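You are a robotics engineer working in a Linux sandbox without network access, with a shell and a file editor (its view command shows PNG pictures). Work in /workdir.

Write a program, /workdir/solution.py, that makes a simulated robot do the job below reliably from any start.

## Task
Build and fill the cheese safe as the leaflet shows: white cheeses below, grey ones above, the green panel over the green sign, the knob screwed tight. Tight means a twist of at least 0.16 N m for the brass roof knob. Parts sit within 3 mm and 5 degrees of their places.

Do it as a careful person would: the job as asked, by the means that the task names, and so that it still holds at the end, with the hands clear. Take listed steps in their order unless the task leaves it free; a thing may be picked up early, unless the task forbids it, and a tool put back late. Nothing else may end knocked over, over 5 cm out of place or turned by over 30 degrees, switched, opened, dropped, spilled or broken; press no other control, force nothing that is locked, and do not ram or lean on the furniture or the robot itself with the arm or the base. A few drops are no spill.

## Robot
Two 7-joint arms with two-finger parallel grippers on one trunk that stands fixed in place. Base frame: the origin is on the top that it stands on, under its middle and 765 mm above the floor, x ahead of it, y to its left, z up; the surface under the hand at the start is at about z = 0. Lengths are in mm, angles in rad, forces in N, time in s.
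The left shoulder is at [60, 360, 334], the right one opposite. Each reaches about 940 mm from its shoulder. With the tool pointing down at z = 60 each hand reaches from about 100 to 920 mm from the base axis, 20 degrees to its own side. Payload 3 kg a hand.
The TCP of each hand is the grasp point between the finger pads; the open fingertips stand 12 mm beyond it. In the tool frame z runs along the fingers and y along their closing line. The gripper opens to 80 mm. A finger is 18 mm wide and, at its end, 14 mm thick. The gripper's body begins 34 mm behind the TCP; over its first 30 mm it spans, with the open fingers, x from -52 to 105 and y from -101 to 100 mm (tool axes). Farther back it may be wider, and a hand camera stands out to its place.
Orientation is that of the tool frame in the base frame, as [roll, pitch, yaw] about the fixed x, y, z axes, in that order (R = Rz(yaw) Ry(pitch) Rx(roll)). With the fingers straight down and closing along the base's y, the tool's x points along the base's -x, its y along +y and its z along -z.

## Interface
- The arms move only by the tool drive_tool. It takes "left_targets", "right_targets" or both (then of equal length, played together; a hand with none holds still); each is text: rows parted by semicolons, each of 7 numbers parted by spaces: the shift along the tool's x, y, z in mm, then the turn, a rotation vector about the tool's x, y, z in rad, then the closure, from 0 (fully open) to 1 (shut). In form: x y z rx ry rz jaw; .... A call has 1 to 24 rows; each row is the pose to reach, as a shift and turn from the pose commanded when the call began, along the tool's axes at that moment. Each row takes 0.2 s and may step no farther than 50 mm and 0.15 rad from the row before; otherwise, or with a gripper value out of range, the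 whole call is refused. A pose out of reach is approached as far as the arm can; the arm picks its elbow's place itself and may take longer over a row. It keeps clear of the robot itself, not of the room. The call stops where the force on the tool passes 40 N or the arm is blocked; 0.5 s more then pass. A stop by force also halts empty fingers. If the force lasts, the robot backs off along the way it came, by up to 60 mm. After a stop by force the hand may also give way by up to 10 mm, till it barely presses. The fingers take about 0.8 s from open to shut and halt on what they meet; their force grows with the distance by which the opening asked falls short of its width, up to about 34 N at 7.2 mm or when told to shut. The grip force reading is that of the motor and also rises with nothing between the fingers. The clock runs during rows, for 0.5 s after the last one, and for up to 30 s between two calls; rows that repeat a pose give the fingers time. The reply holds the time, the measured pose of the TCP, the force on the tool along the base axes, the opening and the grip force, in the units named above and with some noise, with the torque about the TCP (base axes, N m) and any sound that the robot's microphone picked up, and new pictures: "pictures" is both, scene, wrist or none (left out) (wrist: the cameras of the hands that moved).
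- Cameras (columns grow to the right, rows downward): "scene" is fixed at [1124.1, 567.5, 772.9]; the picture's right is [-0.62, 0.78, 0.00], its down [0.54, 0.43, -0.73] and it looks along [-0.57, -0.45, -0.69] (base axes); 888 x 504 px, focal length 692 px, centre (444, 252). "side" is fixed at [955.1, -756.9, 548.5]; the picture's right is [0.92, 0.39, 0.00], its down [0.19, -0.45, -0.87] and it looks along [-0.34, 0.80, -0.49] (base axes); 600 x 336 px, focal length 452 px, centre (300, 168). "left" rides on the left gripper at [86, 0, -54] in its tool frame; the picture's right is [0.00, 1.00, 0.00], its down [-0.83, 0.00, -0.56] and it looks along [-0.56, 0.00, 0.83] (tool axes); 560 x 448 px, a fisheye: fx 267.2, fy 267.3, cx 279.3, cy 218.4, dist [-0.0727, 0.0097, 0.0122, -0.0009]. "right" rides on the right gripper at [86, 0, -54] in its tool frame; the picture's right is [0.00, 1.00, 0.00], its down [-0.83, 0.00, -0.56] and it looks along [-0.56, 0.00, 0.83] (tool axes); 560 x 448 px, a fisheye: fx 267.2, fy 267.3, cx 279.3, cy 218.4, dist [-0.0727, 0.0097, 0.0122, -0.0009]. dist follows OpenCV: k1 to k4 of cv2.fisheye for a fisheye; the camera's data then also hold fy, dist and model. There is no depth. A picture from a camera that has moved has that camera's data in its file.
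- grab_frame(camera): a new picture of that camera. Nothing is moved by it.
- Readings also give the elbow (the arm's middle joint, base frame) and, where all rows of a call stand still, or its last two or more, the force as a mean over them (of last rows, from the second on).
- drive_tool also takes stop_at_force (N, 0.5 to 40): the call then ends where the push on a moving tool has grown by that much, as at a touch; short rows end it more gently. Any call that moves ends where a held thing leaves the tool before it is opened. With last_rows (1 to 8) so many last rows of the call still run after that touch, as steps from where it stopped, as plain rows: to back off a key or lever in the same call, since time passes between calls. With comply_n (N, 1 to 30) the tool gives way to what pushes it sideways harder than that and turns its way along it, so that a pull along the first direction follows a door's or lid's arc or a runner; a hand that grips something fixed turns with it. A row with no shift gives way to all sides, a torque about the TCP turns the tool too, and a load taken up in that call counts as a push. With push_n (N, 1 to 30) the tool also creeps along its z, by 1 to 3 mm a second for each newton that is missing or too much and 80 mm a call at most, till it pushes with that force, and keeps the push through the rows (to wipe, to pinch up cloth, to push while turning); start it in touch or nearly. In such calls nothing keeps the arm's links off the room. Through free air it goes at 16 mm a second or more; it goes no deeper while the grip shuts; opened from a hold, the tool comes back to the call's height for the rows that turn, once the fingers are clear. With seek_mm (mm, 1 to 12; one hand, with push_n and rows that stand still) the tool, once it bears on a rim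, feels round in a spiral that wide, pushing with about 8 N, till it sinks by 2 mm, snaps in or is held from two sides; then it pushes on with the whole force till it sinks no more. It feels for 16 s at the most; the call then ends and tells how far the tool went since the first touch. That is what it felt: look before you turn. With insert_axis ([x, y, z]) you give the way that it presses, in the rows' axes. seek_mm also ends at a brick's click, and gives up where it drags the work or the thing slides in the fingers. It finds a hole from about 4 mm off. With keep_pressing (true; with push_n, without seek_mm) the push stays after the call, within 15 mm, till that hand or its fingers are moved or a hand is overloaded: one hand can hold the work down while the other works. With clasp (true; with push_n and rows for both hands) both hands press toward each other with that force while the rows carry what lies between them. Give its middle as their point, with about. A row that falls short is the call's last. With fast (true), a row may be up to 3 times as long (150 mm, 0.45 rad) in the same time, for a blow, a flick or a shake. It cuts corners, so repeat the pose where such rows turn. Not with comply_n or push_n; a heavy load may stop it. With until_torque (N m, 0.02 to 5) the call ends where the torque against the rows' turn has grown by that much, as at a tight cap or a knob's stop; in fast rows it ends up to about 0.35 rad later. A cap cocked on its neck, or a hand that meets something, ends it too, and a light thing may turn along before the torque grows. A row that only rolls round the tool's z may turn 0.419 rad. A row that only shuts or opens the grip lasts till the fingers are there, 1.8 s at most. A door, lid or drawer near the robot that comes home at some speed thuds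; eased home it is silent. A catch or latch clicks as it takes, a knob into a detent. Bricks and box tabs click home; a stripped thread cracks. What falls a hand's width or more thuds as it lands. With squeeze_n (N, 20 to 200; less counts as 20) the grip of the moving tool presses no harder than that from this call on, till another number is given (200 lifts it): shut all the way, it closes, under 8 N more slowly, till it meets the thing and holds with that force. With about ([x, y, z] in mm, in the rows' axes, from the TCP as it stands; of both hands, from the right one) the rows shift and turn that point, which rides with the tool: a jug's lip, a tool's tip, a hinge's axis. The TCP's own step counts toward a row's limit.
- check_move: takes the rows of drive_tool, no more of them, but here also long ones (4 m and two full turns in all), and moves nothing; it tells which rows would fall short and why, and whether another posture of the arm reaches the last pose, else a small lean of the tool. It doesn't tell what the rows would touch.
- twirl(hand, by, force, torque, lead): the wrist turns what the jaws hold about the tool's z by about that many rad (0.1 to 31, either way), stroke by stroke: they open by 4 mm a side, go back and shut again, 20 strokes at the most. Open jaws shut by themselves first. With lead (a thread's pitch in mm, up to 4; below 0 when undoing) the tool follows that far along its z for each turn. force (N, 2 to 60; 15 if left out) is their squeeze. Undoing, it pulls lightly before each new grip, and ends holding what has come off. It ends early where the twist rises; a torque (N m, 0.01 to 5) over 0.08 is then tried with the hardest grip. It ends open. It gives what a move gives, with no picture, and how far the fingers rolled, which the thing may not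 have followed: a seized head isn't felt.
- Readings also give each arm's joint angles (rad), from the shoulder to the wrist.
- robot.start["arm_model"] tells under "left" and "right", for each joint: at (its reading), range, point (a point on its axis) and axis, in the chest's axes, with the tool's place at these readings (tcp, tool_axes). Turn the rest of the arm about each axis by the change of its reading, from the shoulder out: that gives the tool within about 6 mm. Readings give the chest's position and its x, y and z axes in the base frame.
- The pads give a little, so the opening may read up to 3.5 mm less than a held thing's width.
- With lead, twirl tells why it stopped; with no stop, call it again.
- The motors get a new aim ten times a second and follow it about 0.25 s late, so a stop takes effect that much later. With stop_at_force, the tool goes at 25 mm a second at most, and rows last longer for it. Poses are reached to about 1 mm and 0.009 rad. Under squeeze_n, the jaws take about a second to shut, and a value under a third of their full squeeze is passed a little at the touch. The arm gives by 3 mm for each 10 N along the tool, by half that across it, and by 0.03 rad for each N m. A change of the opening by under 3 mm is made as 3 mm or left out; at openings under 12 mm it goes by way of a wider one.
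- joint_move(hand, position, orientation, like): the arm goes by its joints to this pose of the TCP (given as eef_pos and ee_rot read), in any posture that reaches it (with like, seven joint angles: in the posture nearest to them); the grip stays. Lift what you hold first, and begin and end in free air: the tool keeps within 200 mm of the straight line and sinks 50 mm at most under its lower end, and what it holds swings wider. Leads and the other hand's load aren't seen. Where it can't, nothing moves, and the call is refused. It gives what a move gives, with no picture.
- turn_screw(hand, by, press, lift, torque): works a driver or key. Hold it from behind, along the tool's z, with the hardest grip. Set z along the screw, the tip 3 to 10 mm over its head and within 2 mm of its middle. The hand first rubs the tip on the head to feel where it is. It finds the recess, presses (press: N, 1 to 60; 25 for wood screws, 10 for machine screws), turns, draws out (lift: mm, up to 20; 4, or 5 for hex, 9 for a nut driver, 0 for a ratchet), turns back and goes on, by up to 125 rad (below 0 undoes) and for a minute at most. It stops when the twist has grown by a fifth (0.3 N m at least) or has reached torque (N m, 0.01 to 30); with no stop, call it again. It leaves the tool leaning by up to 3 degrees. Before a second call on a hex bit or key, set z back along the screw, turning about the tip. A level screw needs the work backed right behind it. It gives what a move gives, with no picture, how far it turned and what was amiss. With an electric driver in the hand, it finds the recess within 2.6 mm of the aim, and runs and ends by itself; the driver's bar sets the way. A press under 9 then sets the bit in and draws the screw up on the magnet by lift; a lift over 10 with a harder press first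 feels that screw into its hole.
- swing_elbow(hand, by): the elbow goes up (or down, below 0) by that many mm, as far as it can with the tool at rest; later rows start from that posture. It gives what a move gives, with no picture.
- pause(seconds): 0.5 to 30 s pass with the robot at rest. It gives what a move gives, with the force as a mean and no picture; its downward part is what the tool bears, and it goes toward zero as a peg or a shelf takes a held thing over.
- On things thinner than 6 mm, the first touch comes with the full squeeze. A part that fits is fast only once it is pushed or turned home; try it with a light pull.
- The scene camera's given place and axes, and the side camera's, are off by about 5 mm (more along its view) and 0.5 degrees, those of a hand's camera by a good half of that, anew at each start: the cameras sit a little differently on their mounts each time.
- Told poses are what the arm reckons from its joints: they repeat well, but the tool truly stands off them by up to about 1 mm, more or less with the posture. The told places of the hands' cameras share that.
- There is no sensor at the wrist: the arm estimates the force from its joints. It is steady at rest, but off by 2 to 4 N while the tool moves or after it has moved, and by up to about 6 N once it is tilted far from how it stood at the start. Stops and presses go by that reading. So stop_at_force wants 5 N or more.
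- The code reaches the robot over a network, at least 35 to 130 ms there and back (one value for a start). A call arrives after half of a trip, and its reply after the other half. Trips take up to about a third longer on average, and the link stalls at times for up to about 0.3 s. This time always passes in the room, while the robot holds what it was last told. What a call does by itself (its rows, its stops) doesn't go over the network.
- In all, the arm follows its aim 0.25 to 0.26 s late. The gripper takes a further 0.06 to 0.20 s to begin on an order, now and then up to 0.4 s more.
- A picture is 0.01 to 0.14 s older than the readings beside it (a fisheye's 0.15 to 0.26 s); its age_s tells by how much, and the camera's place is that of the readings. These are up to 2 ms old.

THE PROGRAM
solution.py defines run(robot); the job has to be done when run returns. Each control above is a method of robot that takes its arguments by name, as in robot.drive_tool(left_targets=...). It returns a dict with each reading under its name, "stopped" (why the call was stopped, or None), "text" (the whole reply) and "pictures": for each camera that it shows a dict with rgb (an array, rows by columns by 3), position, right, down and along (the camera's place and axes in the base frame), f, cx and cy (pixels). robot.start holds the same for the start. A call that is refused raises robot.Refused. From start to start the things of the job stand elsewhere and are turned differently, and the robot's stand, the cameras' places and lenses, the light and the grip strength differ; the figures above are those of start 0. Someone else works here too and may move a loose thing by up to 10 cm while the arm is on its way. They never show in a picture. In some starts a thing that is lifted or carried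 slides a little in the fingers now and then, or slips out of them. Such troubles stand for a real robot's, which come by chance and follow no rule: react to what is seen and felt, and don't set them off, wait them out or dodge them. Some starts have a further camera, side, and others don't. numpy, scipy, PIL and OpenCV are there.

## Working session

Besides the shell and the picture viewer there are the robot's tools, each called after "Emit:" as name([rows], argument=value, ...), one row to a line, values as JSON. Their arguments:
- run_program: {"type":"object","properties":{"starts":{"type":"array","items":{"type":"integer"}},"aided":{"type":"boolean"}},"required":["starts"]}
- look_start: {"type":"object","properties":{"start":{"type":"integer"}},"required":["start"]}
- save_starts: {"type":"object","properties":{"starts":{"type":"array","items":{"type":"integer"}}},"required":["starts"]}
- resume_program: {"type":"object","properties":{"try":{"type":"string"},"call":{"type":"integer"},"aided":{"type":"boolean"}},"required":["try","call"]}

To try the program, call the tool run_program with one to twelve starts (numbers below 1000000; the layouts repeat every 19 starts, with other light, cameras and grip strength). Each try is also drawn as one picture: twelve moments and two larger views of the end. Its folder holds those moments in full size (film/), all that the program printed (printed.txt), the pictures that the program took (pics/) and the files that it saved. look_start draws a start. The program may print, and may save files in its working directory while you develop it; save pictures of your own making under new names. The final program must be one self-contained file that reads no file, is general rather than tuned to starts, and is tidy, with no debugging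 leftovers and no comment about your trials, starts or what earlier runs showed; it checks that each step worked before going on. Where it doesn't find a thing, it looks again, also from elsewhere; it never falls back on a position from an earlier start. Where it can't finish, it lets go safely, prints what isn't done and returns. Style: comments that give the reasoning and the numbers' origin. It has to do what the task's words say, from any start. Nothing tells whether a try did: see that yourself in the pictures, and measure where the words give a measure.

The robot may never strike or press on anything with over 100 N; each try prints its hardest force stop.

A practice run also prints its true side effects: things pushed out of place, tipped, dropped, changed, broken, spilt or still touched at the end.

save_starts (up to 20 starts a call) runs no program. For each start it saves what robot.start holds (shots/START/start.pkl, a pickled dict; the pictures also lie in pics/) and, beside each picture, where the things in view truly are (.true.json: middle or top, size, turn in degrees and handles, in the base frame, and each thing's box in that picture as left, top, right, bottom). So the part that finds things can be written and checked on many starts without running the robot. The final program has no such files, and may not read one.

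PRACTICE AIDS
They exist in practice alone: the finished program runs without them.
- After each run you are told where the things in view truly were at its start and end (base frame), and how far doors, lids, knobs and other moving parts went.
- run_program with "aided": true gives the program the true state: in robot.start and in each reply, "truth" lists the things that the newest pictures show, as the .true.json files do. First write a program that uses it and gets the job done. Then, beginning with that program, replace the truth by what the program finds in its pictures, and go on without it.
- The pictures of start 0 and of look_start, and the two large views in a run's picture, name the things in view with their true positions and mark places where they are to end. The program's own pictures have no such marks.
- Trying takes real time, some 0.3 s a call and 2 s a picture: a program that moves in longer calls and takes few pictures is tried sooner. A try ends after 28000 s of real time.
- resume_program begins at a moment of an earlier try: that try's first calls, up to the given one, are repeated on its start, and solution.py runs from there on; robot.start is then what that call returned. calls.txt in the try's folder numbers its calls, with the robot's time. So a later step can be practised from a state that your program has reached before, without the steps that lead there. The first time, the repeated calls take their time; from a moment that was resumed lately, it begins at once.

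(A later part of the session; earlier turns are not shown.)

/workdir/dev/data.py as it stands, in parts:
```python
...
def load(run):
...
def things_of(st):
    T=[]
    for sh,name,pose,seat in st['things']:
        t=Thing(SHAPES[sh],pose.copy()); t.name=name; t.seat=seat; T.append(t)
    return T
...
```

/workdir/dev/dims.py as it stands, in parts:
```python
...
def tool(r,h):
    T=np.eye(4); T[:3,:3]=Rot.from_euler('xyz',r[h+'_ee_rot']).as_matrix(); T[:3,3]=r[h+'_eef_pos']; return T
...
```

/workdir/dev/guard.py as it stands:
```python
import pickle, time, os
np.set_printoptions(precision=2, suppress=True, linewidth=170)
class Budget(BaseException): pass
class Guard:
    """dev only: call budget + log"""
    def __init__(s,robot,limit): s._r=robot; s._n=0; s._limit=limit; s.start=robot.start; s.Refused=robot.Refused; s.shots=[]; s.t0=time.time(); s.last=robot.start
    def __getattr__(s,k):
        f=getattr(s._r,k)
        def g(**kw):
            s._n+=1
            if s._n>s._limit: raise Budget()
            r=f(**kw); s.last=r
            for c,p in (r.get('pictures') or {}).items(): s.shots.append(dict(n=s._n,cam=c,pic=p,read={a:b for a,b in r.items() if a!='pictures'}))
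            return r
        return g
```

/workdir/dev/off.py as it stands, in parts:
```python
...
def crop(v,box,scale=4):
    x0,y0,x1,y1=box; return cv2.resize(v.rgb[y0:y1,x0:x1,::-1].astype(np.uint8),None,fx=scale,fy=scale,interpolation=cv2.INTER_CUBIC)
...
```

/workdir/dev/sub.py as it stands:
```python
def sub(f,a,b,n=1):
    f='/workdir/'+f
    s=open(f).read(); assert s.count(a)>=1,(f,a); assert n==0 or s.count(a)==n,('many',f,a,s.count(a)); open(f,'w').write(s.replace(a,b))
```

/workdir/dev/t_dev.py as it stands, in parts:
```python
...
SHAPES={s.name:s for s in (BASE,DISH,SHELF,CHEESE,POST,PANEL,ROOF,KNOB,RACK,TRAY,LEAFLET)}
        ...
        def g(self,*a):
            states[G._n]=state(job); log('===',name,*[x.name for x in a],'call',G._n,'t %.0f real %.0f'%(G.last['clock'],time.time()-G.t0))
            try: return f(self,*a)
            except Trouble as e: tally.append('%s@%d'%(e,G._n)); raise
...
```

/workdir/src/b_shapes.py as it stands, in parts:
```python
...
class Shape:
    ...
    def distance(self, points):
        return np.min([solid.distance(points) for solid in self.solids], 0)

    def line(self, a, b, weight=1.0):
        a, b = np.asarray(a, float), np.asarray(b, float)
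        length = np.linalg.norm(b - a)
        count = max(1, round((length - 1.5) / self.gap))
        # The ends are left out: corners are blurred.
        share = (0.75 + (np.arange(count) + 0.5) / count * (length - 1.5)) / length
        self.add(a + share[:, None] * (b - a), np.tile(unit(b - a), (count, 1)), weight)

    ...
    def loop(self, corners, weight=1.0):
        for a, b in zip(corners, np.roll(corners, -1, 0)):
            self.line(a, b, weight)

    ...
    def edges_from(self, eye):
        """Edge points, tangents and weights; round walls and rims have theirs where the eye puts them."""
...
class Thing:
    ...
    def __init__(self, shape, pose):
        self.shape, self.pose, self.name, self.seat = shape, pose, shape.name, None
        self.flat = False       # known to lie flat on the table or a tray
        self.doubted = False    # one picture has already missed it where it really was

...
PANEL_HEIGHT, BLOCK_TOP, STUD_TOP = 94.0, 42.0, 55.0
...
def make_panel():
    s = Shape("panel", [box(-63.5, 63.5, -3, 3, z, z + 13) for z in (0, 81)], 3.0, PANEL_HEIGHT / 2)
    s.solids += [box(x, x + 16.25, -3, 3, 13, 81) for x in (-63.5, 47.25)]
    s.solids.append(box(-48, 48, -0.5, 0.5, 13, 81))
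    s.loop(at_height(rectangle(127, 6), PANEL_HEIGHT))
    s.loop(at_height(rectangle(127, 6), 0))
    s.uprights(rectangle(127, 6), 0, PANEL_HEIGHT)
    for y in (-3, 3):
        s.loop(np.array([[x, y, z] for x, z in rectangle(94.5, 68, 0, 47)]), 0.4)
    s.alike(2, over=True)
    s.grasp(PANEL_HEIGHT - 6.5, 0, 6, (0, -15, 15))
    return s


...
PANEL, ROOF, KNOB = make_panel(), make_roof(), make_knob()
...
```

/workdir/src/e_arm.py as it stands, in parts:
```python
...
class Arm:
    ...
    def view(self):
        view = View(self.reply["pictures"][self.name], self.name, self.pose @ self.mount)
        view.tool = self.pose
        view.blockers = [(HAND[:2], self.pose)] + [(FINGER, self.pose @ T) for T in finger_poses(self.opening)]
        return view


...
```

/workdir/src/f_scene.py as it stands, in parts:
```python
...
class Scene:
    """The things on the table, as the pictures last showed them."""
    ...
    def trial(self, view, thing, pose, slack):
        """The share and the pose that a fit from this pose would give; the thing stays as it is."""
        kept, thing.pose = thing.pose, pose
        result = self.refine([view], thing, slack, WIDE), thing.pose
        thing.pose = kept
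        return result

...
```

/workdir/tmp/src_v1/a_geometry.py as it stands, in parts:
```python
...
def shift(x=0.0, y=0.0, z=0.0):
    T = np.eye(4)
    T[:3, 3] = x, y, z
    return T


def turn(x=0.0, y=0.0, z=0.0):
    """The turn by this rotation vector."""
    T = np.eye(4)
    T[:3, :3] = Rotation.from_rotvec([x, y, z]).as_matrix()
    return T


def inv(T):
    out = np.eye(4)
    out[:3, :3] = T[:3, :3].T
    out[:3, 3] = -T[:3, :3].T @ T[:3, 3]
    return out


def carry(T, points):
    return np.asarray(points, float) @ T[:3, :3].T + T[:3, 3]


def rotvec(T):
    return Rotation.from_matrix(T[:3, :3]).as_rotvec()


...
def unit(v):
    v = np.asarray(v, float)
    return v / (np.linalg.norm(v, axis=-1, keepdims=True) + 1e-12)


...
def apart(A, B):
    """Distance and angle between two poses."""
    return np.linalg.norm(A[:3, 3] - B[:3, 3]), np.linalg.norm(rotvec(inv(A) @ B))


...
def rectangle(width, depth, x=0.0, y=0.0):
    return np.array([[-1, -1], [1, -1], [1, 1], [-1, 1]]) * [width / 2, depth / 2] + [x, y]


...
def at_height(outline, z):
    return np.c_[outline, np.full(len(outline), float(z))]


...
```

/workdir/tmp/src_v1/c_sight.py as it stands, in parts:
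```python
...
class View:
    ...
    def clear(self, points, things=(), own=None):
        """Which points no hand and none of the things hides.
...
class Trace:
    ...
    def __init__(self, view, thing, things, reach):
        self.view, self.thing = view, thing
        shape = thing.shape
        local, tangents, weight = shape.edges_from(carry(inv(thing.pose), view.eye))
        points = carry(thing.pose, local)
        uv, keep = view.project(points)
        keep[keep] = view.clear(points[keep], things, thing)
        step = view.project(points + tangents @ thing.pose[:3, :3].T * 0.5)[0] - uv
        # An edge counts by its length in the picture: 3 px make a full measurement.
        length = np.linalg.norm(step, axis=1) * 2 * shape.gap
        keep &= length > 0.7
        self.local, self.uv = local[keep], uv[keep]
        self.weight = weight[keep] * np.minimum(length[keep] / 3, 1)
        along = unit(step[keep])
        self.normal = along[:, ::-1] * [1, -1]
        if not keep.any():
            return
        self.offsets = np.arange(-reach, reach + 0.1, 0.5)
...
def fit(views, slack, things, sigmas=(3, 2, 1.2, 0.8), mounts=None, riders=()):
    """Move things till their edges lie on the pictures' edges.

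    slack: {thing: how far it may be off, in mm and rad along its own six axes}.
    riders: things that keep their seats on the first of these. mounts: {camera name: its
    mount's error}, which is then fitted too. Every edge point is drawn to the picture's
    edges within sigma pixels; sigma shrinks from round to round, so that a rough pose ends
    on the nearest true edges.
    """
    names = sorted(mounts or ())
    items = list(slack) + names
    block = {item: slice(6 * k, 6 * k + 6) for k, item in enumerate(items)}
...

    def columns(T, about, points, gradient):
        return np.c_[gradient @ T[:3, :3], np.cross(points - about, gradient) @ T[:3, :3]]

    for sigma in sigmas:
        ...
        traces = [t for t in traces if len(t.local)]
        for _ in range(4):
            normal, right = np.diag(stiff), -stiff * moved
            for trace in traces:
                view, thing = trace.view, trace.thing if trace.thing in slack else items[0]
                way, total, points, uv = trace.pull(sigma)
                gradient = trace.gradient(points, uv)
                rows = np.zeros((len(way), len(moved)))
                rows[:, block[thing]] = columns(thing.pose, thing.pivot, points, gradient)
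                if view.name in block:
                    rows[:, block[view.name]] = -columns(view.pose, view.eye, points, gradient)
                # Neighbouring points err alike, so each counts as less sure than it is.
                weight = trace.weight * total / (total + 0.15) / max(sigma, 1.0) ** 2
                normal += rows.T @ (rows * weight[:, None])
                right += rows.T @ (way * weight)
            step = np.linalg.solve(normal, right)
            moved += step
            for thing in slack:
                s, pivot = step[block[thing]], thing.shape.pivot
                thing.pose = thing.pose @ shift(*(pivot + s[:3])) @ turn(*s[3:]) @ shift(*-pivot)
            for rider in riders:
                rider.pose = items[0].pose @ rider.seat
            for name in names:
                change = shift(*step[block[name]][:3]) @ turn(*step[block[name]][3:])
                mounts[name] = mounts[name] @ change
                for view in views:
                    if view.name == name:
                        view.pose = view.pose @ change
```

View /workdir/tmp/m.png

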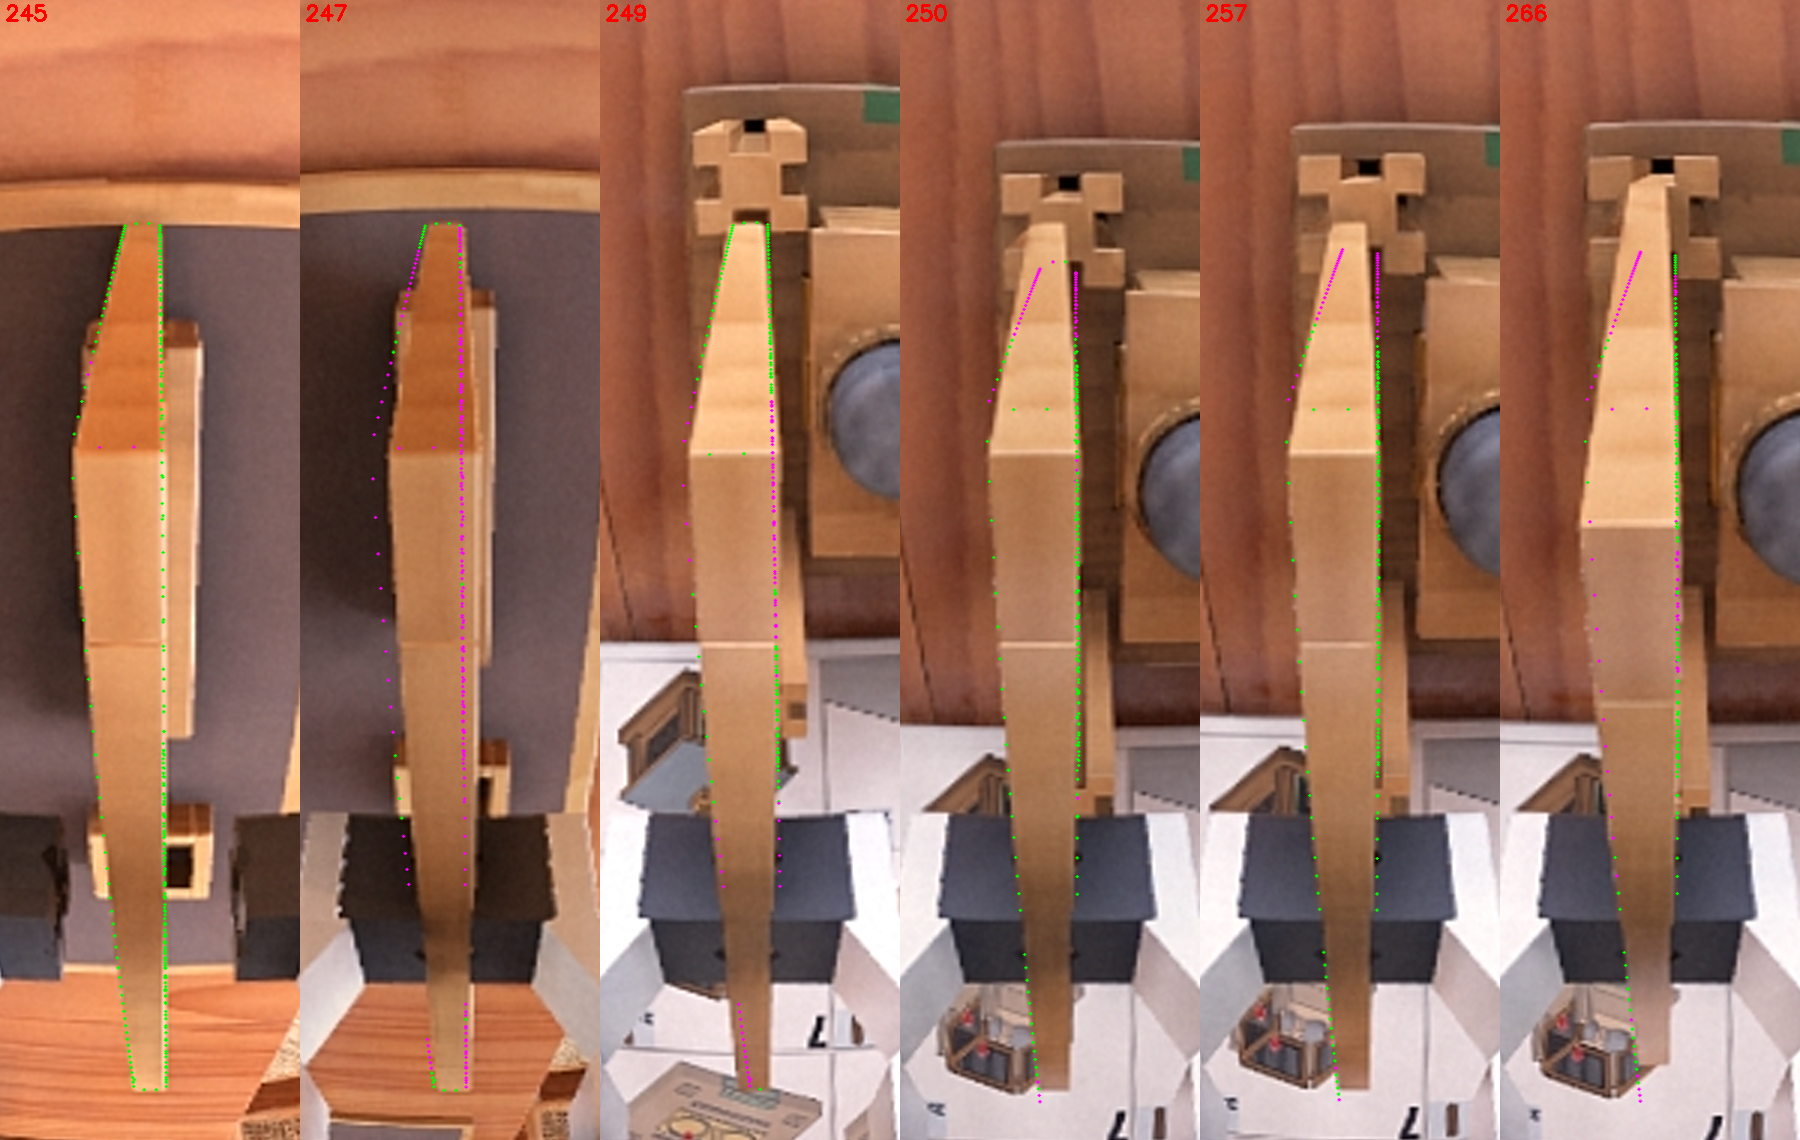

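```bash
cd /workdir && cp -r src tmp/src_v2 && cat > dev/held.py <<'EOF'
exec(open('/workdir/dev/off.py').read())
RUNS=['021_start20','021_start21','021_start28','021_start31','021_start32','021_start33']
def episodes(run):
    """lists of (view, things, held thing, in_hand believed before) for each time a part was held"""
    V,_,D=load(run); out=[]; last=None; prev=None
    for s in D['shots']:
        if 'state' not in s: continue
        st=s['state']; h=s['cam']; v=[v for v in V if v.n==s['n']][0]
        if h in st['held']:
            k,in_hand,w=st['held'][h]; T=things_of(st)
            if last is None or last!=(h,st['things'][k][1],w): out.append([]); 
            last=(h,st['things'][k][1],w); v.before=prev
            out[-1].append((v,T,T[k],in_hand))
        elif not st['held']: last=None
        prev=v
    return out
EOF
cat > tmp/v1.py <<'EOF'
exec(open('/workdir/dev/held.py').read())
rows=[]
for run in RUNS:
    E=[e for e in episodes(run) if e[0][2].shape is PANEL]
    ims=[]
    for e in E:
        for v in [e[0][0].before]+[x[0] for x in e[:3]]:
            im=crop(v,(255,60,305,410),1).copy(); cv2.putText(im,str(v.n),(2,12),0,0.45,(0,0,255),1); ims.append(im)
        ims.append(np.zeros((350,8,3),np.uint8))
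    if ims: rows.append(np.hstack(ims))
    print(run,[[x[0].n for x in e] for e in E])
W=max(r.shape[1] for r in rows)
rows=[np.pad(r,((0,4),(0,W-r.shape[1]),(0,0))) for r in rows]
im=np.vstack([np.hstack(rows[0:2]),np.hstack(rows[2:4]),np.hstack((rows[4:6]+rows)[:2])])
cv2.imwrite('tmp/m.png',im); print(im.shape)
EOF
python tmp/v1.py
```

```text
021_start20 [[247, 249, 250, 257, 266, 275, 280, 289, 298, 312, 313, 321, 330, 339, 346, 355, 363, 429, 446, 462, 479, 496, 501]]
021_start21 [[284, 286, 287], [303, 305, 306, 312], [332, 334, 335], [381, 384, 385]]
021_start28 [[336, 338, 339], [359, 362, 363, 372, 381, 390, 401, 411, 420, 436, 437, 444, 453, 461], [482, 485, 486, 494, 503, 512, 521, 537]]
021_start31 [[132]]
021_start32 [[258, 260, 261], [279, 281, 282], [297, 300, 301], [316, 318, 319]]
021_start33 [[285, 287, 288], [307, 310, 311], [332, 345, 346], [367, 369, 370]]
(1062, 1664, 3)
```

View /workdir/tmp/m.png

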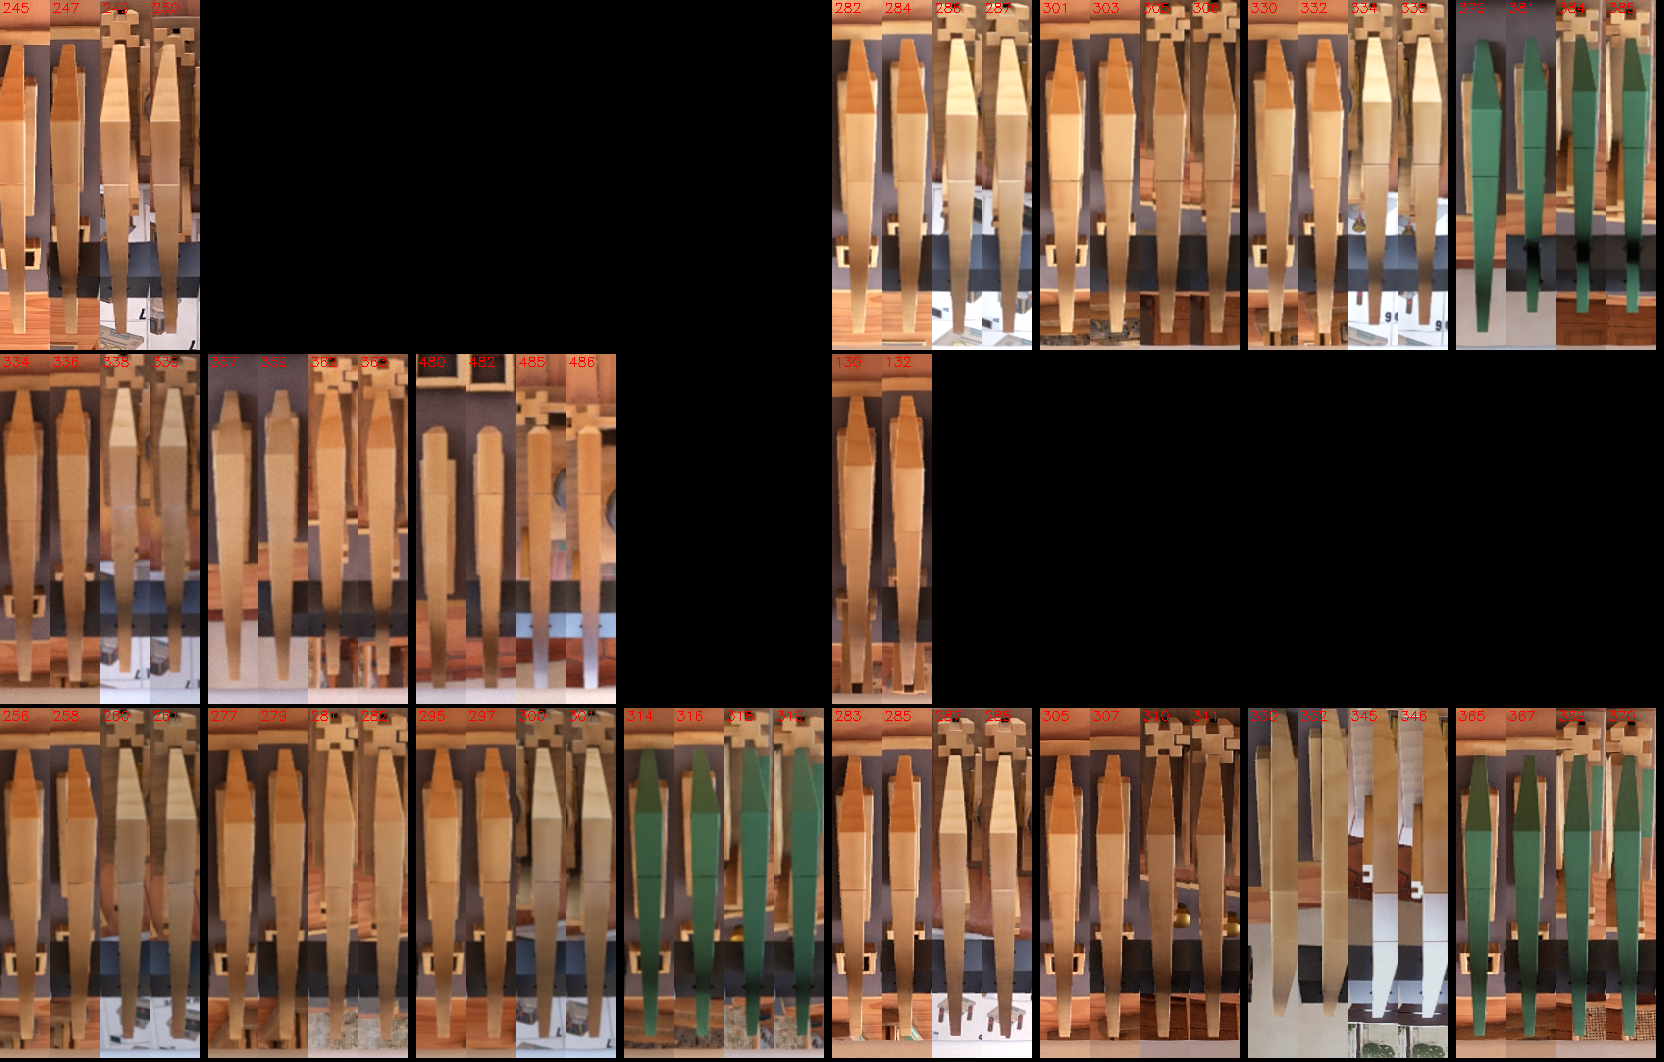

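```bash
cd /workdir && cat dev/sub.py && cat > tmp/ed.py <<'EOF'
exec(open('dev/sub.py').read())
sub('src/c_sight.py','''        keep[keep] = view.clear(points[keep], things, thing)
''','''        keep[keep] = view.clear(points[keep], things, thing)
        # An edge seen along one of its own faces only doubles the outline before it.
        keep[keep] = shape.distance(local[keep] + 15 * unit(eye - local[keep])) > 0.4
''')
sub('src/c_sight.py','''        shape = thing.shape
        local, tangents, weight = shape.edges_from(carry(inv(thing.pose), view.eye))
''','''        shape, eye = thing.shape, carry(inv(thing.pose), view.eye)
        local, tangents, weight = shape.edges_from(eye)
''')
sub('src/c_sight.py','''                rows[:, block[thing]] = columns(thing.pose, thing.pivot, points, gradient)
                if view.name in block:
                    rows[:, block[view.name]] = -columns(view.pose, view.eye, points, gradient)
''','''                rows[:, block[thing]] = columns(thing.pose @ thing.hinge, points, gradient)
                if view.name in block:
                    rows[:, block[view.name]] = -columns(view.pose, points, gradient)
''')
sub('src/c_sight.py','''    def columns(T, about, points, gradient):
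        return np.c_[gradient @ T[:3, :3], np.cross(points - about, gradient) @ T[:3, :3]]
''','''    def columns(T, points, gradient):
        return np.c_[gradient @ T[:3, :3], np.cross(points - T[:3, 3], gradient) @ T[:3, :3]]
''')
sub('src/c_sight.py','''                s, pivot = step[block[thing]], thing.shape.pivot
                thing.pose = thing.pose @ shift(*(pivot + s[:3])) @ turn(*s[3:]) @ shift(*-pivot)
''','''                s = step[block[thing]]
                thing.pose = thing.pose @ thing.hinge @ shift(*s[:3]) @ turn(*s[3:]) @ inv(thing.hinge)
''')
sub('src/c_sight.py','''along its own six axes}''','''along its hinge's six axes}''')
sub('src/b_shapes.py','''        self.flat = False       # known''','''        self.hinge = shift(*shape.pivot)    # the axes, in its own, about which a fit moves it
        self.flat = False       # known''')
sub('src/b_shapes.py','''    s.loop(at_height(rectangle(127, 6), PANEL_HEIGHT))
    s.loop(at_height(rectangle(127, 6), 0))
''','''    for z in (0, PANEL_HEIGHT):
        s.loop(at_height(rectangle(127, 6), z))
        # The hand that holds it sees it edge on: then its corners and joints tell the most.
        for x, weight in ((-63.5, 4), (-47.25, 1), (47.25, 3), (63.5, 4)):
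            s.line((x, -3, z), (x, 3, z), weight)
''')
EOF
python tmp/ed.py
cat > tmp/v2.py <<'EOF'
exec(open('/workdir/dev/held.py').read())
def snap(part,in_hand):
    """the nominal hold nearest to this one, moved along the pads as far as this one is"""
    hold=min((tw@g[0] for g in part.shape.grasps for tw in part.shape.twins),key=lambda H:apart(H,inv(in_hand))[1]*50+apart(H,inv(in_hand))[0])
    off=inv(hold)@inv(in_hand)
    r=rotvec(off)
    return inv(hold@shift(off[0,3],0,off[2,3])@turn(y=r[1]))
def rel(a,b):
    M=b@inv(a); return '%s %s'%(M[:3,3].round(1),np.degrees(rotvec(M)).round(1))
shape=SHAPES[sys.argv[1]]
for run in RUNS:
  for e in episodes(run):
    if e[0][2].shape is not shape: continue
    H0=snap(e[0][2],e[0][3]); print(run,e[0][2].name,'pitch %.0f'%np.degrees(np.arcsin(H0[0,2])),'snap',rel(e[0][3],H0))
    for v,T,p,ih in e[:int(sys.argv[2])]:
        sc=Scene(); sc.things=T; p.hinge=inv(H0); out=[]
        for drop in (0,3,6,9,12,15):
            out.append(sc.trial(v,p,shift(z=-drop)@v.tool@H0,np.array([0.5,1,1.5,0.004,0.01,0.004])))
        s,P=max(out,key=lambda o:o[0])
        s2,P2=sc.trial(v,p,P,np.array([2,1,2,0.01,0.05,0.01]))
        s0,P0=sc.trial(v,p,v.tool@H0,np.array([0.3,1,0.05,0.004,0.002,0.004]))
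        print('  %d fixed %.2f %s | %.2f %s | free %.2f %s'%(v.n,s0,rel(H0,inv(v.tool)@P0),s,rel(H0,inv(v.tool)@P),s2,rel(H0,inv(v.tool)@P2)))
EOF
time python tmp/v2.py panel 4 | sed 's/  */ /g; s/\[ /[/g; s/ \]/]/g'
```

```text
def sub(f,a,b,n=1):
    f='/workdir/'+f
    s=open(f).read(); assert s.count(a)>=1,(f,a); assert n==0 or s.count(a)==n,('many',f,a,s.count(a)); open(f,'w').write(s.replace(a,b))
021_start20 plain panel pitch 0 snap [0. 0.8 0.] [-0.2 0. 0.2]
 247 fixed 0.75 [-0.3 0.1 -0.] [0.4 0.1 -0.] | 0.77 [-0.1 0.1 -0.4] [0.4 0.2 -0.] | free 0.78 [-0.1 0.1 -0.5] [0.6 0.2 0.]
 249 fixed 0.87 [-0.3 0.1 -0.] [0.4 0.1 -0.] | 0.89 [-0.1 0.2 -0.4] [0.4 0.2 -0.] | free 0.89 [-0.1 0.2 -0.5] [0.5 0.2 0.]
 250 fixed 0.87 [-0.4 0.1 -0.] [0.3 0.1 0.] | 0.87 [-0.2 0.1 -0.3] [0.3 0.2 0.] | free 0.87 [-0.2 0.1 -0.3] [0.4 0.2 0.1]
 257 fixed 0.86 [-0.4 0.1 -0.] [0.2 0.1 0.] | 0.87 [-0.2 0.1 -0.2] [0.2 0.3 0.] | free 0.87 [-0.2 0.1 -0.2] [0.2 0.3 0.]
021_start21 plain panel pitch -0 snap [0. 0. 0.] [-0.2 -0. 0.1]
 284 fixed 0.76 [-0.3 0. -0.] [0.4 0.1 -0.] | 0.78 [0.1 0. -0.8] [0.4 0. -0.] | free 0.78 [0.1 -0. -0.8] [0.5 0. 0.]
 286 fixed 0.85 [-0.4 -0. -0.] [0.2 0.2 0.] | 0.87 [-0.3 -0.1 -0.2] [0.2 0.4 0.] | free 0.87 [-0.2 -0.1 -0.3] [0.3 0.4 0.1]
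 287 fixed 0.85 [-0.4 -0. -0.] [0.2 0.2 0.] | 0.86 [-0.4 -0. -0.1] [0.2 0.3 0.] | free 0.86 [-0.3 -0. -0.2] [0.2 0.3 0.]
021_start21 plain panel pitch -0 snap [0. 0.2 0.] [0.2 -0. 0.4]
 303 fixed 0.73 [-0.3 -0. -0.] [0.1 0.2 -0.1] | 0.78 [0.1 -0. -1.1] [0.1 0.1 -0.1] | free 0.78 [0.2 -0. -1.3] [0.1 0.1 -0.1]
 305 fixed 0.74 [-0.4 0. -0.] [0.1 0.3 -0.1] | 0.80 [0.1 0. -1.1] [0.1 0.2 -0.] | free 0.80 [0.1 0. -1.3] [0.1 0.2 -0.]
 306 fixed 0.74 [-0.3 0. -0.] [0.1 0.2 -0.] | 0.80 [0.1 0. -1.1] [0.1 0.2 -0.] | free 0.80 [0.2 0. -1.4] [0.1 0.1 -0.]
 312 fixed 0.51 [2.2 0.1 0.] [0.1 -0.1 -0.] | 0.56 [0.5 0. 2.2] [0.3 -1.7 -0.] | free 0.64 [0.3 0. 1.1] [0.4 -3.2 -0.]
021_start21 plain panel pitch 0 snap [0. -0.4 0.] [-0.3 0. 0.]
 332 fixed 0.71 [-0.3 0. -0.] [0.1 0.2 0.] | 0.75 [0. -0. -0.9] [0. 0.2 0.] | free 0.75 [0. -0. -0.9] [0.1 0.2 0.]
 334 fixed 0.68 [1.3 -0.4 0.] [-0. -0.2 0.2] | 0.88 [0.1 -0.1 4.2] [0.1 0.3 0.1] | free 0.88 [0.1 -0.1 4.3] [0.1 0.4 0.1]
 335 fixed 0.68 [1.3 -0.4 0.] [-0. -0.2 0.2] | 0.86 [0.1 -0.1 4.3] [0.1 0.3 0.1] | free 0.86 [0. -0.1 4.4] [0.1 0.3 0.1]
021_start21 green panel pitch 0 snap [0. -0. 0.] [-0.1 0. -0.]
 381 fixed 0.40 [0.5 -1. 0.] [-0.2 0.1 0.2] | 0.74 [-1.2 -0.1 13.5] [0.5 0.1 0.1] | free 0.75 [-1.3 -0.1 13.7] [0.8 0.1 0.2]
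 384 fixed 0.37 [0.5 -0.9 0.] [-0.2 0. 0.1] | 0.74 [-1.3 -0.1 13.5] [0.4 0.1 -0.1] | free 0.75 [-1.4 -0.1 13.6] [0.5 0.1 -0.]
 385 fixed 0.39 [0.4 -1. 0.] [-0.1 0.1 0.2] | 0.77 [-1.4 -0.1 13.6] [0.4 0. -0.] | free 0.78 [-1.4 -0.2 13.6] [0.5 0. 0.]
021_start28 plain panel pitch 0 snap [0. -0.2 0.] [0. 0. -0.]
 336 fixed 0.64 [0. 0.6 -0.] [0.4 0.1 -0.] | 0.74 [0.7 0.6 -2.2] [0.4 -0.1 -0.] | free 0.73 [1.1 0.6 -1.6] [0.5 1. 0.]
 338 fixed 0.62 [1.5 0.7 0.] [0.2 -0.2 -0.1] | 0.79 [0.1 0.5 4.8] [0.1 0.4 0.] | free 0.79 [0.2 0.5 4.8] [0.2 0.3 0.]
 339 fixed 0.60 [1.4 0.7 0.] [0.2 -0.3 -0.1] | 0.74 [0.2 0.6 4.5] [0.2 0.2 -0.] | free 0.74 [0.2 0.6 4.3] [0.2 0.1 -0.]
021_start28 plain panel pitch 0 snap [0. -0.4 0.] [-0. 0. 0.4]
 359 fixed 0.62 [-0.1 0.6 -0.] [0. 0.1 -0.2] | 0.67 [0.3 0.6 -1.1] [0. -0. -0.3] | free 0.69 [0.5 0.7 -1.8] [0. -0.1 -0.3]
 362 fixed 0.76 [1. 0.6 0.] [0.1 -0.2 -0.] | 0.80 [0.5 0.5 1.7] [0.1 -0.1 0.] | free 0.80 [0.5 0.5 1.7] [0.1 -0.1 0.1]
 363 fixed 0.67 [1.1 0.6 0.] [0.1 -0.1 0.] | 0.74 [0.3 0.5 1.6] [0.1 -0.7 0.] | free 0.69 [1.2 0.5 1.2] [0.1 0.9 0.1]
 372 fixed 0.72 [1.4 0.6 0.] [0. -0.1 -0.] | 0.81 [0.7 0.5 2.9] [0. 0.3 0.1] | free 0.83 [0.9 0.5 2.7] [0. 0.7 0.1]
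021_start28 plain panel pitch 15 snap [0. 0.2 -0.] [-0.1 0. 0.1]
 482 fixed 0.51 [-0.1 0.7 -0.] [0. 0. -0.1] | 0.57 [0.5 0.7 -1.8] [0. 0.2 -0.] | free 0.61 [3. 0.7 -3.3] [-0. 3.3 0.1]
 485 fixed 0.72 [-0.3 0.6 -0.] [0. 0. -0.] | 0.74 [-0.1 0.6 -0.6] [0. 0.1 -0.] | free 0.73 [1.7 0.6 -0.8] [0. 0.2 -0.1]
 486 fixed 0.78 [-0.3 0.6 -0.] [0. 0. -0.1] | 0.80 [-0.1 0.6 -0.8] [0. 0.1 -0.1] | free 0.80 [-0. 0.7 -1.] [0. 0.1 -0.1]
 494 fixed 0.31 [0.3 0.5 -0.] [0. 0. -0.] | 0.39 [-3.9 -0.3 9.1] [0.2 0.2 -0.6] | free 0.53 [1.4 0.5 -0.1] [-0.2 9.3 0.2]
021_start31 plain panel pitch 0 snap [0. 0. 0.] [-0.2 0. 0.4]
 132 fixed 0.69 [-0. 0.1 -0.] [0.2 0.2 0.1] | 0.77 [0.6 0.1 -1.6] [0.1 0.1 0.1] | free 0.79 [0.8 0.1 -2.2] [0.2 0. 0.1]
021_start32 plain panel pitch 0 snap [0. 0.3 0.] [-0.2 0. 0.3]
 258 fixed 0.70 [-0.3 0.6 -0.] [0.5 0. 0.] | 0.71 [0.1 0.6 -1.] [0.5 -0.1 0.] | free 0.71 [0.1 0.5 -1.] [0.6 -0.1 0.1]
 260 fixed 0.75 [-0.5 0.5 -0.] [0.4 0.2 0.] | 0.77 [-0.5 0.5 0.1] [0.4 0.3 0.] | free 0.77 [-0.5 0.5 0.1] [0.5 0.3 0.1]
 261 fixed 0.75 [-0.5 0.6 -0.] [0.4 0.1 -0.] | 0.76 [-0.4 0.6 -0.1] [0.4 0.2 -0.] | free 0.76 [-0.5 0.6 0.1] [0.5 0.2 -0.]
021_start32 plain panel pitch -0 snap [0. -0.2 0.] [0.2 -0. -0.]
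 279 fixed 0.65 [0. 0.5 -0.] [0.1 0.1 0.2] | 0.71 [0.5 0.5 -1.4] [0.1 -0.1 0.1] | free 0.71 [0.6 0.5 -1.6] [0.1 -0.2 0.1]
 281 fixed 0.69 [0.3 0.5 -0.] [0.1 -0.1 0.1] | 0.72 [0.6 0.5 -0.6] [0.1 -0.2 0.1] | free 0.73 [0.9 0.5 -1.5] [0.1 -0.4 0.1]
 282 fixed 0.70 [0.2 0.6 -0.] [-0. -0.1 -0.] | 0.73 [0.5 0.6 -0.8] [-0. -0.3 -0.] | free 0.75 [0.8 0.6 -1.8] [-0. -0.4 -0.1]
021_start32 plain panel pitch 0 snap [0. 0.1 0.] [0.4 0. 0.2]
 297 fixed 0.66 [-0.2 0.5 -0.] [0.2 0.2 -0.] | 0.69 [0.2 0.5 -0.9] [0.2 0.1 -0.] | free 0.68 [0.6 0.5 -0.4] [0.3 1.3 -0.]
 300 fixed 0.78 [-0.2 0.5 -0.] [0.1 0.2 -0.] | 0.79 [-0.1 0.5 -0.1] [0.1 0.3 -0.] | free 0.79 [-0.1 0.5 -0.3] [0.2 0.3 -0.]
 301 fixed 0.78 [-0.2 0.5 -0.] [0.2 0.2 -0.] | 0.79 [-0.1 0.5 -0.1] [0.2 0.3 -0.] | free 0.79 [-0.1 0.5 -0.3] [0.2 0.2 -0.]
021_start32 green panel pitch 0 snap [0. 0.6 0.] [0. 0. 0.3]
 316 fixed 0.64 [-0. 0.6 -0.] [0.5 -0. -0.] | 0.64 [-0.1 0.6 2.3] [0.6 1.5 -0.] | free 0.64 [-0.1 0.6 2.2] [0.8 1.5 -0.]
 318 fixed 0.65 [0.1 0.5 0.] [0.2 -0. 0.] | 0.65 [-0. 0.5 0.3] [0.2 -0. 0.] | free 0.58 [0.7 0.5 2.5] [0.5 2.8 0.1]
 319 fixed 0.63 [0.2 0.5 0.] [0.2 0.1 -0.] | 0.65 [-0. 0.5 0.8] [0.2 0.2 -0.] | free 0.65 [-0. 0.5 0.6] [0.3 0.3 0.]
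021_start33 plain panel pitch 0 snap [0. -0.3 0.] [0. 0. 0.]
 285 fixed 0.80 [-0.3 0.3 -0.] [-0. 0.1 -0.1] | 0.80 [-0.3 0.3 0.] [-0. 0.2 -0.] | free 0.81 [-0.1 0.3 -0.3] [-0.1 0.1 -0.1]
 287 fixed 0.85 [-0.4 0.3 -0.] [0. 0.2 0.1] | 0.86 [-0.3 0.3 -0.] [0. 0.3 0.1] | free 0.86 [-0.4 0.3 0.2] [0.1 0.4 0.2]
 288 fixed 0.86 [-0.4 0.3 -0.] [0. 0.2 0.2] | 0.87 [-0.4 0.3 0.2] [0. 0.4 0.2] | free 0.87 [-0.4 0.3 0.2] [0. 0.4 0.2]
021_start33 plain panel pitch -0 snap [0. -0.7 0.] [0. -0. -0.]
 307 fixed 0.79 [-0.4 0.2 -0.] [-0.2 0.1 0.2] | 0.81 [0. 0.3 -1.] [-0.2 -0. 0.2] | free 0.82 [0.1 0.3 -1.1] [-0.2 -0. 0.2]
 310 fixed 0.82 [-0.4 0.3 -0.] [-0.1 0.1 0.2] | 0.84 [0. 0.3 -1.2] [-0.1 0. 0.2] | free 0.85 [0.1 0.3 -1.4] [-0.1 -0. 0.2]
 311 fixed 0.80 [-0.4 0.3 -0.] [-0.1 0.3 0.2] | 0.83 [-0. 0.3 -0.6] [-0.1 0.3 0.2] | free 0.83 [-0. 0.3 -0.6] [-0.1 0.4 0.2]
021_start33 plain panel pitch -15 snap [0. -0.4 0.] [-0.2 -0. 0.3]
 332 fixed 0.82 [0.1 0.2 0.] [0.3 -0.1 0.1] | 0.81 [0.1 0.2 -0.] [0.2 -0.1 0.1] | free 0.81 [0.1 0.2 -0.1] [0.3 -0.2 0.1]
 345 fixed 0.73 [-0.3 0.3 -0.] [0.1 -0. 0.2] | 0.74 [-0.1 0.3 -0.4] [0. -0.1 0.2] | free 0.74 [-0.1 0.2 -0.4] [0.1 -0.1 0.2]
 346 fixed 0.71 [-0.1 0.3 -0.] [0. 0.1 0.1] | 0.73 [0.3 0.3 -0.6] [0. 0.1 0.1] | free 0.73 [0.3 0.3 -0.6] [0. 0.1 0.1]
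021_start33 green panel pitch 0 snap [0. -0.3 0.] [0.2 0. -0.3]
 367 fixed 0.77 [-0.2 0.3 -0.] [-0.2 0.1 0.2] | 0.78 [-0.1 0.3 -0.1] [-0.2 0.2 0.2] | free 0.77 [-0.2 0.3 -0.1] [-0.2 0.2 0.2]
 369 fixed 0.77 [-0.2 0.2 -0.] [-0.1 0.1 0.1] | 0.80 [-0.9 0.1 1.9] [-0.1 0.5 0.2] | free 0.78 [-0.3 0.2 0.2] [-0.1 0.3 0.2]
 370 fixed 0.78 [-0.3 0.3 -0.] [-0.1 0.2 0.1] | 0.78 [-0.3 0.3 0.2] [-0.1 0.3 0.1] | free 0.78 [-0.3 0.3 0.1] [-0.2 0.3 0.1]
real	0m18.901s
user	0m17.560s
sys	0m1.522s
```

```bash
cd /workdir && cat > tmp/v2.py <<'EOF'
exec(open('/workdir/dev/held.py').read())
def snap(part,in_hand):
    hold=min((tw@g[0] for g in part.shape.grasps for tw in part.shape.twins),key=lambda H:apart(H,inv(in_hand))[1]*50+apart(H,inv(in_hand))[0])
    off=inv(hold)@inv(in_hand)
    r=rotvec(off)
    return inv(hold@shift(off[0,3],0,off[2,3])@turn(y=r[1]))
def rel(a,b):
    M=b@inv(a); return '%s %s'%(M[:3,3].round(1),np.degrees(rotvec(M)).round(1))
for shape in [SHAPES[a] for a in sys.argv[2:]]:
 for run in RUNS:
  for e in episodes(run):
    if e[0][2].shape is not shape: continue
    H0=snap(e[0][2],e[0][3]); line='%s %s p%.0f'%(run[-2:],e[0][2].name,np.degrees(np.arcsin(H0[0,2])))
    for v,T,p,ih in e[:int(sys.argv[1])]:
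        sc=Scene(); sc.things=T; p.hinge=inv(H0); out=[]
        for drop in (0,4,8,12,16):
            out.append(sc.trial(v,p,shift(z=-drop)@v.tool@H0,np.array([1,1,2,0.004,0.01,0.004])))
        s,P=max(out,key=lambda o:o[0])
        s2,P2=max([sc.trial(v,p,v.tool@turn(y=a)@inv(v.tool)@P,np.array([2,1,2,0.01,0.05,0.01])) for a in(0,-.1,.1)],key=lambda o:o[0])
        s0,P0=sc.trial(v,p,v.tool@H0,np.array([0.5,1,0.05,0.004,0.002,0.004]))
        M=inv(v.tool)@P@inv(H0); M2=inv(v.tool)@P2@inv(H0)
        line+=' | %d %.2f %.2f x%.1f z%.1f'%(v.n,s0,s,M[0,3],M[2,3])
        if s2>s+0.04: line+=' FREE %.2f x%.1f z%.1f r%.1f'%(s2,M2[0,3],M2[2,3],np.degrees(rotvec(M2)[1]))
    print(line)
EOF
time python tmp/v2.py 3 cheese post dish shelf roof knob| sed 's/  */ /g; s/\[ /[/g; s/ \]/]/g'
```

```text
20 white cheese p45 | 62 0.85 0.86 x-0.8 z0.1 | 65 0.76 0.78 x-1.2 z0.3
20 white cheese p45 | 80 0.77 0.82 x-0.7 z0.4 | 83 0.75 0.80 x-0.6 z0.4
20 grey cheese p45 | 123 0.59 0.69 x-1.4 z0.8 | 126 0.65 0.79 x-0.9 z0.8
20 grey cheese p38 | 141 0.78 0.83 x-0.7 z0.4 | 144 0.74 0.78 x-0.7 z0.4
21 white cheese p30 | 62 0.81 0.81 x-0.4 z0.1 | 65 0.84 0.83 x-0.3 z0.0
21 white cheese p45 | 80 0.80 0.81 x-0.7 z0.1 | 84 0.76 0.77 x-0.6 z0.1
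21 grey cheese p-15 | 149 0.55 0.55 x-1.0 z0.3 | 152 0.64 0.66 x-0.7 z0.3
21 grey cheese p15 | 181 0.79 0.80 x-0.2 z-0.1 | 183 0.75 0.84 x-0.6 z0.6
28 white cheese p38 | 63 0.84 0.83 x-0.5 z0.0
28 white cheese p0 | 90 0.79 0.87 x0.1 z-0.4 | 93 0.73 0.80 x0.2 z-0.5
28 white cheese p45 | 105 0.79 0.80 x-0.3 z0.2 | 108 0.68 0.68 x-0.2 z0.2
28 grey cheese p-15 | 142 0.73 0.74 x-0.6 z-0.1 | 144 0.68 0.69 x-0.6 z-0.1
28 grey cheese p45 | 187 0.33 0.52 x-2.5 z1.8
28 grey cheese p0 | 214 0.45 0.46 x-0.8 z0.1 | 217 0.67 0.72 x-1.0 z0.5
31 white cheese p30 | 62 0.80 0.87 x-0.5 z0.5 | 64 0.80 0.81 x-0.5 z0.6
31 white cheese p45 | 78 0.75 0.80 x-0.6 z0.4 | 81 0.72 0.76 x-0.6 z0.3
31 grey cheese p45 | 115 0.37 0.58 x-1.3 z1.0 | 118 0.61 0.82 x-1.1 z0.9
32 white cheese p30 | 63 0.80 0.81 x-0.7 z0.1 | 66 0.75 0.76 x-0.6 z0.0
32 white cheese p45 | 81 0.72 0.77 x-0.6 z0.4 | 84 0.73 0.77 x-0.6 z0.4
32 grey cheese p15 | 117 0.66 0.67 x-0.8 z0.4 FREE 0.72 x-0.4 z1.3 r-5.2 | 119 0.67 0.69 x-1.0 z0.6 FREE 0.76 x-0.4 z1.6 r-6.3
32 grey cheese p-15 | 150 0.53 0.54 x0.0 z-0.0 | 154 0.47 0.54 x0.5 z-0.8 FREE 0.61 x0.2 z-0.3 r-2.4
33 white cheese p-0 | 63 0.77 0.80 x-0.4 z-0.3 | 66 0.76 0.82 x-0.3 z-0.4
33 white cheese p38 | 80 0.79 0.84 x-0.8 z0.4 | 82 0.71 0.73 x-1.1 z0.7
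33 grey cheese p-15 | 141 0.76 0.78 x-0.3 z0.0 | 143 0.61 0.68 x0.2 z-0.4
33 grey cheese p38 | 177 0.66 0.80 x-0.9 z0.8 | 179 0.66 0.75 x-1.3 z1.0
20 post p-0 | 158 0.82 0.83 x-0.2 z-0.2 | 160 0.80 0.81 x-0.4 z-0.2 | 161 0.79 0.81 x0.0 z-0.5
20 post p-0 | 182 0.80 0.81 x-0.2 z-0.0 | 184 0.83 0.85 x0.1 z-0.1 | 185 0.84 0.85 x0.1 z-0.1
20 post p0 | 204 0.86 0.87 x-0.8 z0.0 | 206 0.83 0.86 x-0.2 z-0.3 | 207 0.84 0.87 x-0.3 z-0.3
20 post p0 | 226 0.82 0.84 x-0.5 z-0.3 | 228 0.79 0.82 x-0.2 z-0.4 | 229 0.78 0.80 x-0.2 z-0.5
21 post p-0 | 165 0.80 0.81 x-0.9 z0.1 | 167 0.76 0.78 x-1.1 z0.2
21 post p-0 | 197 0.77 0.79 x-1.3 z0.3 | 199 0.76 0.78 x-1.1 z0.2 | 200 0.77 0.79 x-1.1 z0.3
21 post p-0 | 219 0.81 0.88 x-0.1 z-0.5 | 221 0.82 0.88 x-0.4 z-0.4 | 222 0.82 0.88 x-0.4 z-0.4
21 post p0 | 241 0.85 0.89 x0.2 z-0.4 | 243 0.78 0.82 x-0.0 z-0.3 | 244 0.80 0.84 x0.0 z-0.3
21 post p0 | 263 0.84 0.88 x-0.3 z-0.2 | 265 0.73 0.75 x-0.7 z0.2 | 266 0.69 0.71 x-0.7 z0.2
28 post p-0 | 229 0.82 0.85 x-0.1 z-0.2 | 231 0.82 0.85 x-0.1 z-0.2 | 232 0.82 0.84 x-0.3 z-0.1
28 post p0 | 251 0.67 0.68 x-0.6 z-0.1 | 254 0.71 0.72 x-0.6 z-0.0 | 255 0.73 0.73 x-0.7 z-0.0
28 post p-0 | 275 0.66 0.68 x-0.4 z-0.2 | 277 0.68 0.71 x-0.5 z-0.0 | 278 0.68 0.69 x-0.4 z-0.1
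28 post p15 | 296 0.74 0.76 x-0.1 z-0.2 | 298 0.78 0.79 x-0.2 z-0.1 | 299 0.83 0.84 x-0.4 z-0.0
32 post p0 | 134 0.72 0.72 x-0.2 z0.1 | 136 0.80 0.80 x-0.2 z0.1
32 post p0 | 168 0.73 0.78 x0.2 z-0.7 | 170 0.80 0.84 x0.0 z-0.5 | 171 0.81 0.83 x-0.2 z-0.4
32 post p-0 | 191 0.72 0.72 x-0.4 z0.2 | 193 0.80 0.81 x-0.5 z0.2 | 194 0.79 0.80 x-0.6 z0.2
32 post p-0 | 213 0.68 0.70 x-0.7 z0.2 | 215 0.75 0.77 x-0.5 z0.1 | 216 0.74 0.75 x-0.2 z-0.1
32 post p0 | 235 0.84 0.87 x-0.3 z-0.2 | 237 0.84 0.87 x-0.3 z-0.1 | 238 0.86 0.89 x-0.4 z-0.1
33 post p-0 | 194 0.83 0.85 x-0.4 z-0.4 | 196 0.78 0.80 x-0.6 z-0.2 | 197 0.80 0.82 x-0.5 z-0.3
33 post p0 | 216 0.83 0.84 x-0.5 z0.3 | 218 0.80 0.81 x-0.4 z0.2 | 219 0.78 0.79 x-0.3 z0.1
33 post p0 | 237 0.80 0.81 x-0.8 z0.1 | 239 0.84 0.85 x-0.4 z-0.1 | 240 0.82 0.83 x-0.2 z-0.2
33 post p15 | 258 0.84 0.84 x-0.1 z-0.1 | 263 0.79 0.79 x-0.4 z0.2 | 264 0.77 0.77 x-0.6 z0.3
20 dish p-0 | 42 0.62 0.64 x-1.0 z0.3 | 44 0.56 0.57 x-1.2 z0.3 | 45 0.49 0.50 x0.2 z6.5
21 dish p0 | 42 0.59 0.62 x-1.0 z0.4 | 44 0.54 0.58 x-0.8 z0.4 | 45 0.52 0.54 x-0.9 z0.5
28 dish p0 | 42 0.62 0.65 x-1.4 z0.5 | 44 0.58 0.60 x-1.5 z0.4 | 45 0.48 0.55 x0.0 z1.0
31 dish p0 | 41 0.51 0.52 x0.2 z0.1 | 44 0.65 0.68 x-0.7 z0.1 | 45 0.65 0.68 x-0.7 z0.1
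32 dish p-0 | 43 0.57 0.60 x-1.0 z0.3 | 45 0.50 0.54 x-1.0 z0.3 | 46 0.48 0.51 x0.3 z1.0 FREE 0.56 x-0.5 z2.1 r5.1
33 dish p-0 | 40 0.55 0.59 x-0.8 z0.2 | 42 0.45 0.48 x-1.2 z0.6 | 43 0.52 0.57 x-0.1 z1.2
20 shelf p0 | 99 0.78 0.79 x-0.0 z0.0 | 101 0.67 0.68 x-0.1 z0.1 | 102 0.71 0.71 x-0.2 z0.0
21 shelf p0 | 100 0.76 0.76 x-0.2 z-0.1 | 102 0.60 0.63 x-0.7 z0.3 | 103 0.63 0.65 x-0.6 z0.2
28 shelf p0 | 121 0.77 0.77 x-0.1 z-0.1 | 123 0.71 0.71 x0.1 z-0.1 | 124 0.71 0.71 x0.3 z-0.2
31 shelf p-0 | 96 0.79 0.79 x0.2 z-0.1 | 98 0.68 0.69 x0.0 z0.0 | 99 0.70 0.71 x0.0 z0.1
32 shelf p1 | 98 0.75 0.76 x0.1 z-0.3 | 100 0.72 0.72 x-0.1 z-0.2 | 101 0.73 0.74 x-0.0 z-0.3
33 shelf p0 | 98 0.76 0.76 x0.4 z-0.0 | 100 0.71 0.72 x-0.0 z0.2 | 101 0.72 0.73 x-0.1 z0.2
21 roof p-0 | 404 0.67 0.79 x0.2 z-0.8 | 421 0.64 0.70 x0.2 z-0.7
32 roof p0 | 339 0.75 0.81 x0.1 z-0.5 | 341 0.72 0.82 x0.2 z-0.6
33 roof p0 | 407 0.85 0.85 x-0.1 z-0.1 | 424 0.74 0.75 x-0.0 z-0.1
21 knob p-0 | 454 0.67 0.78 x0.8 z-1.3 | 456 0.59 0.64 x0.6 z-1.0 | 457 0.59 0.62 x0.3 z-0.8
32 knob p0 | 375 0.61 0.72 x0.7 z-1.4 | 377 0.59 0.69 x0.5 z-1.2 | 378 0.61 0.70 x0.4 z-1.2
33 knob p-0 | 459 0.69 0.77 x1.1 z-1.4 | 461 0.58 0.63 x1.1 z-1.5 | 462 0.55 0.61 x0.9 z-1.3
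real	1m3.096s
user	1m0.571s
sys	0m2.683s
```

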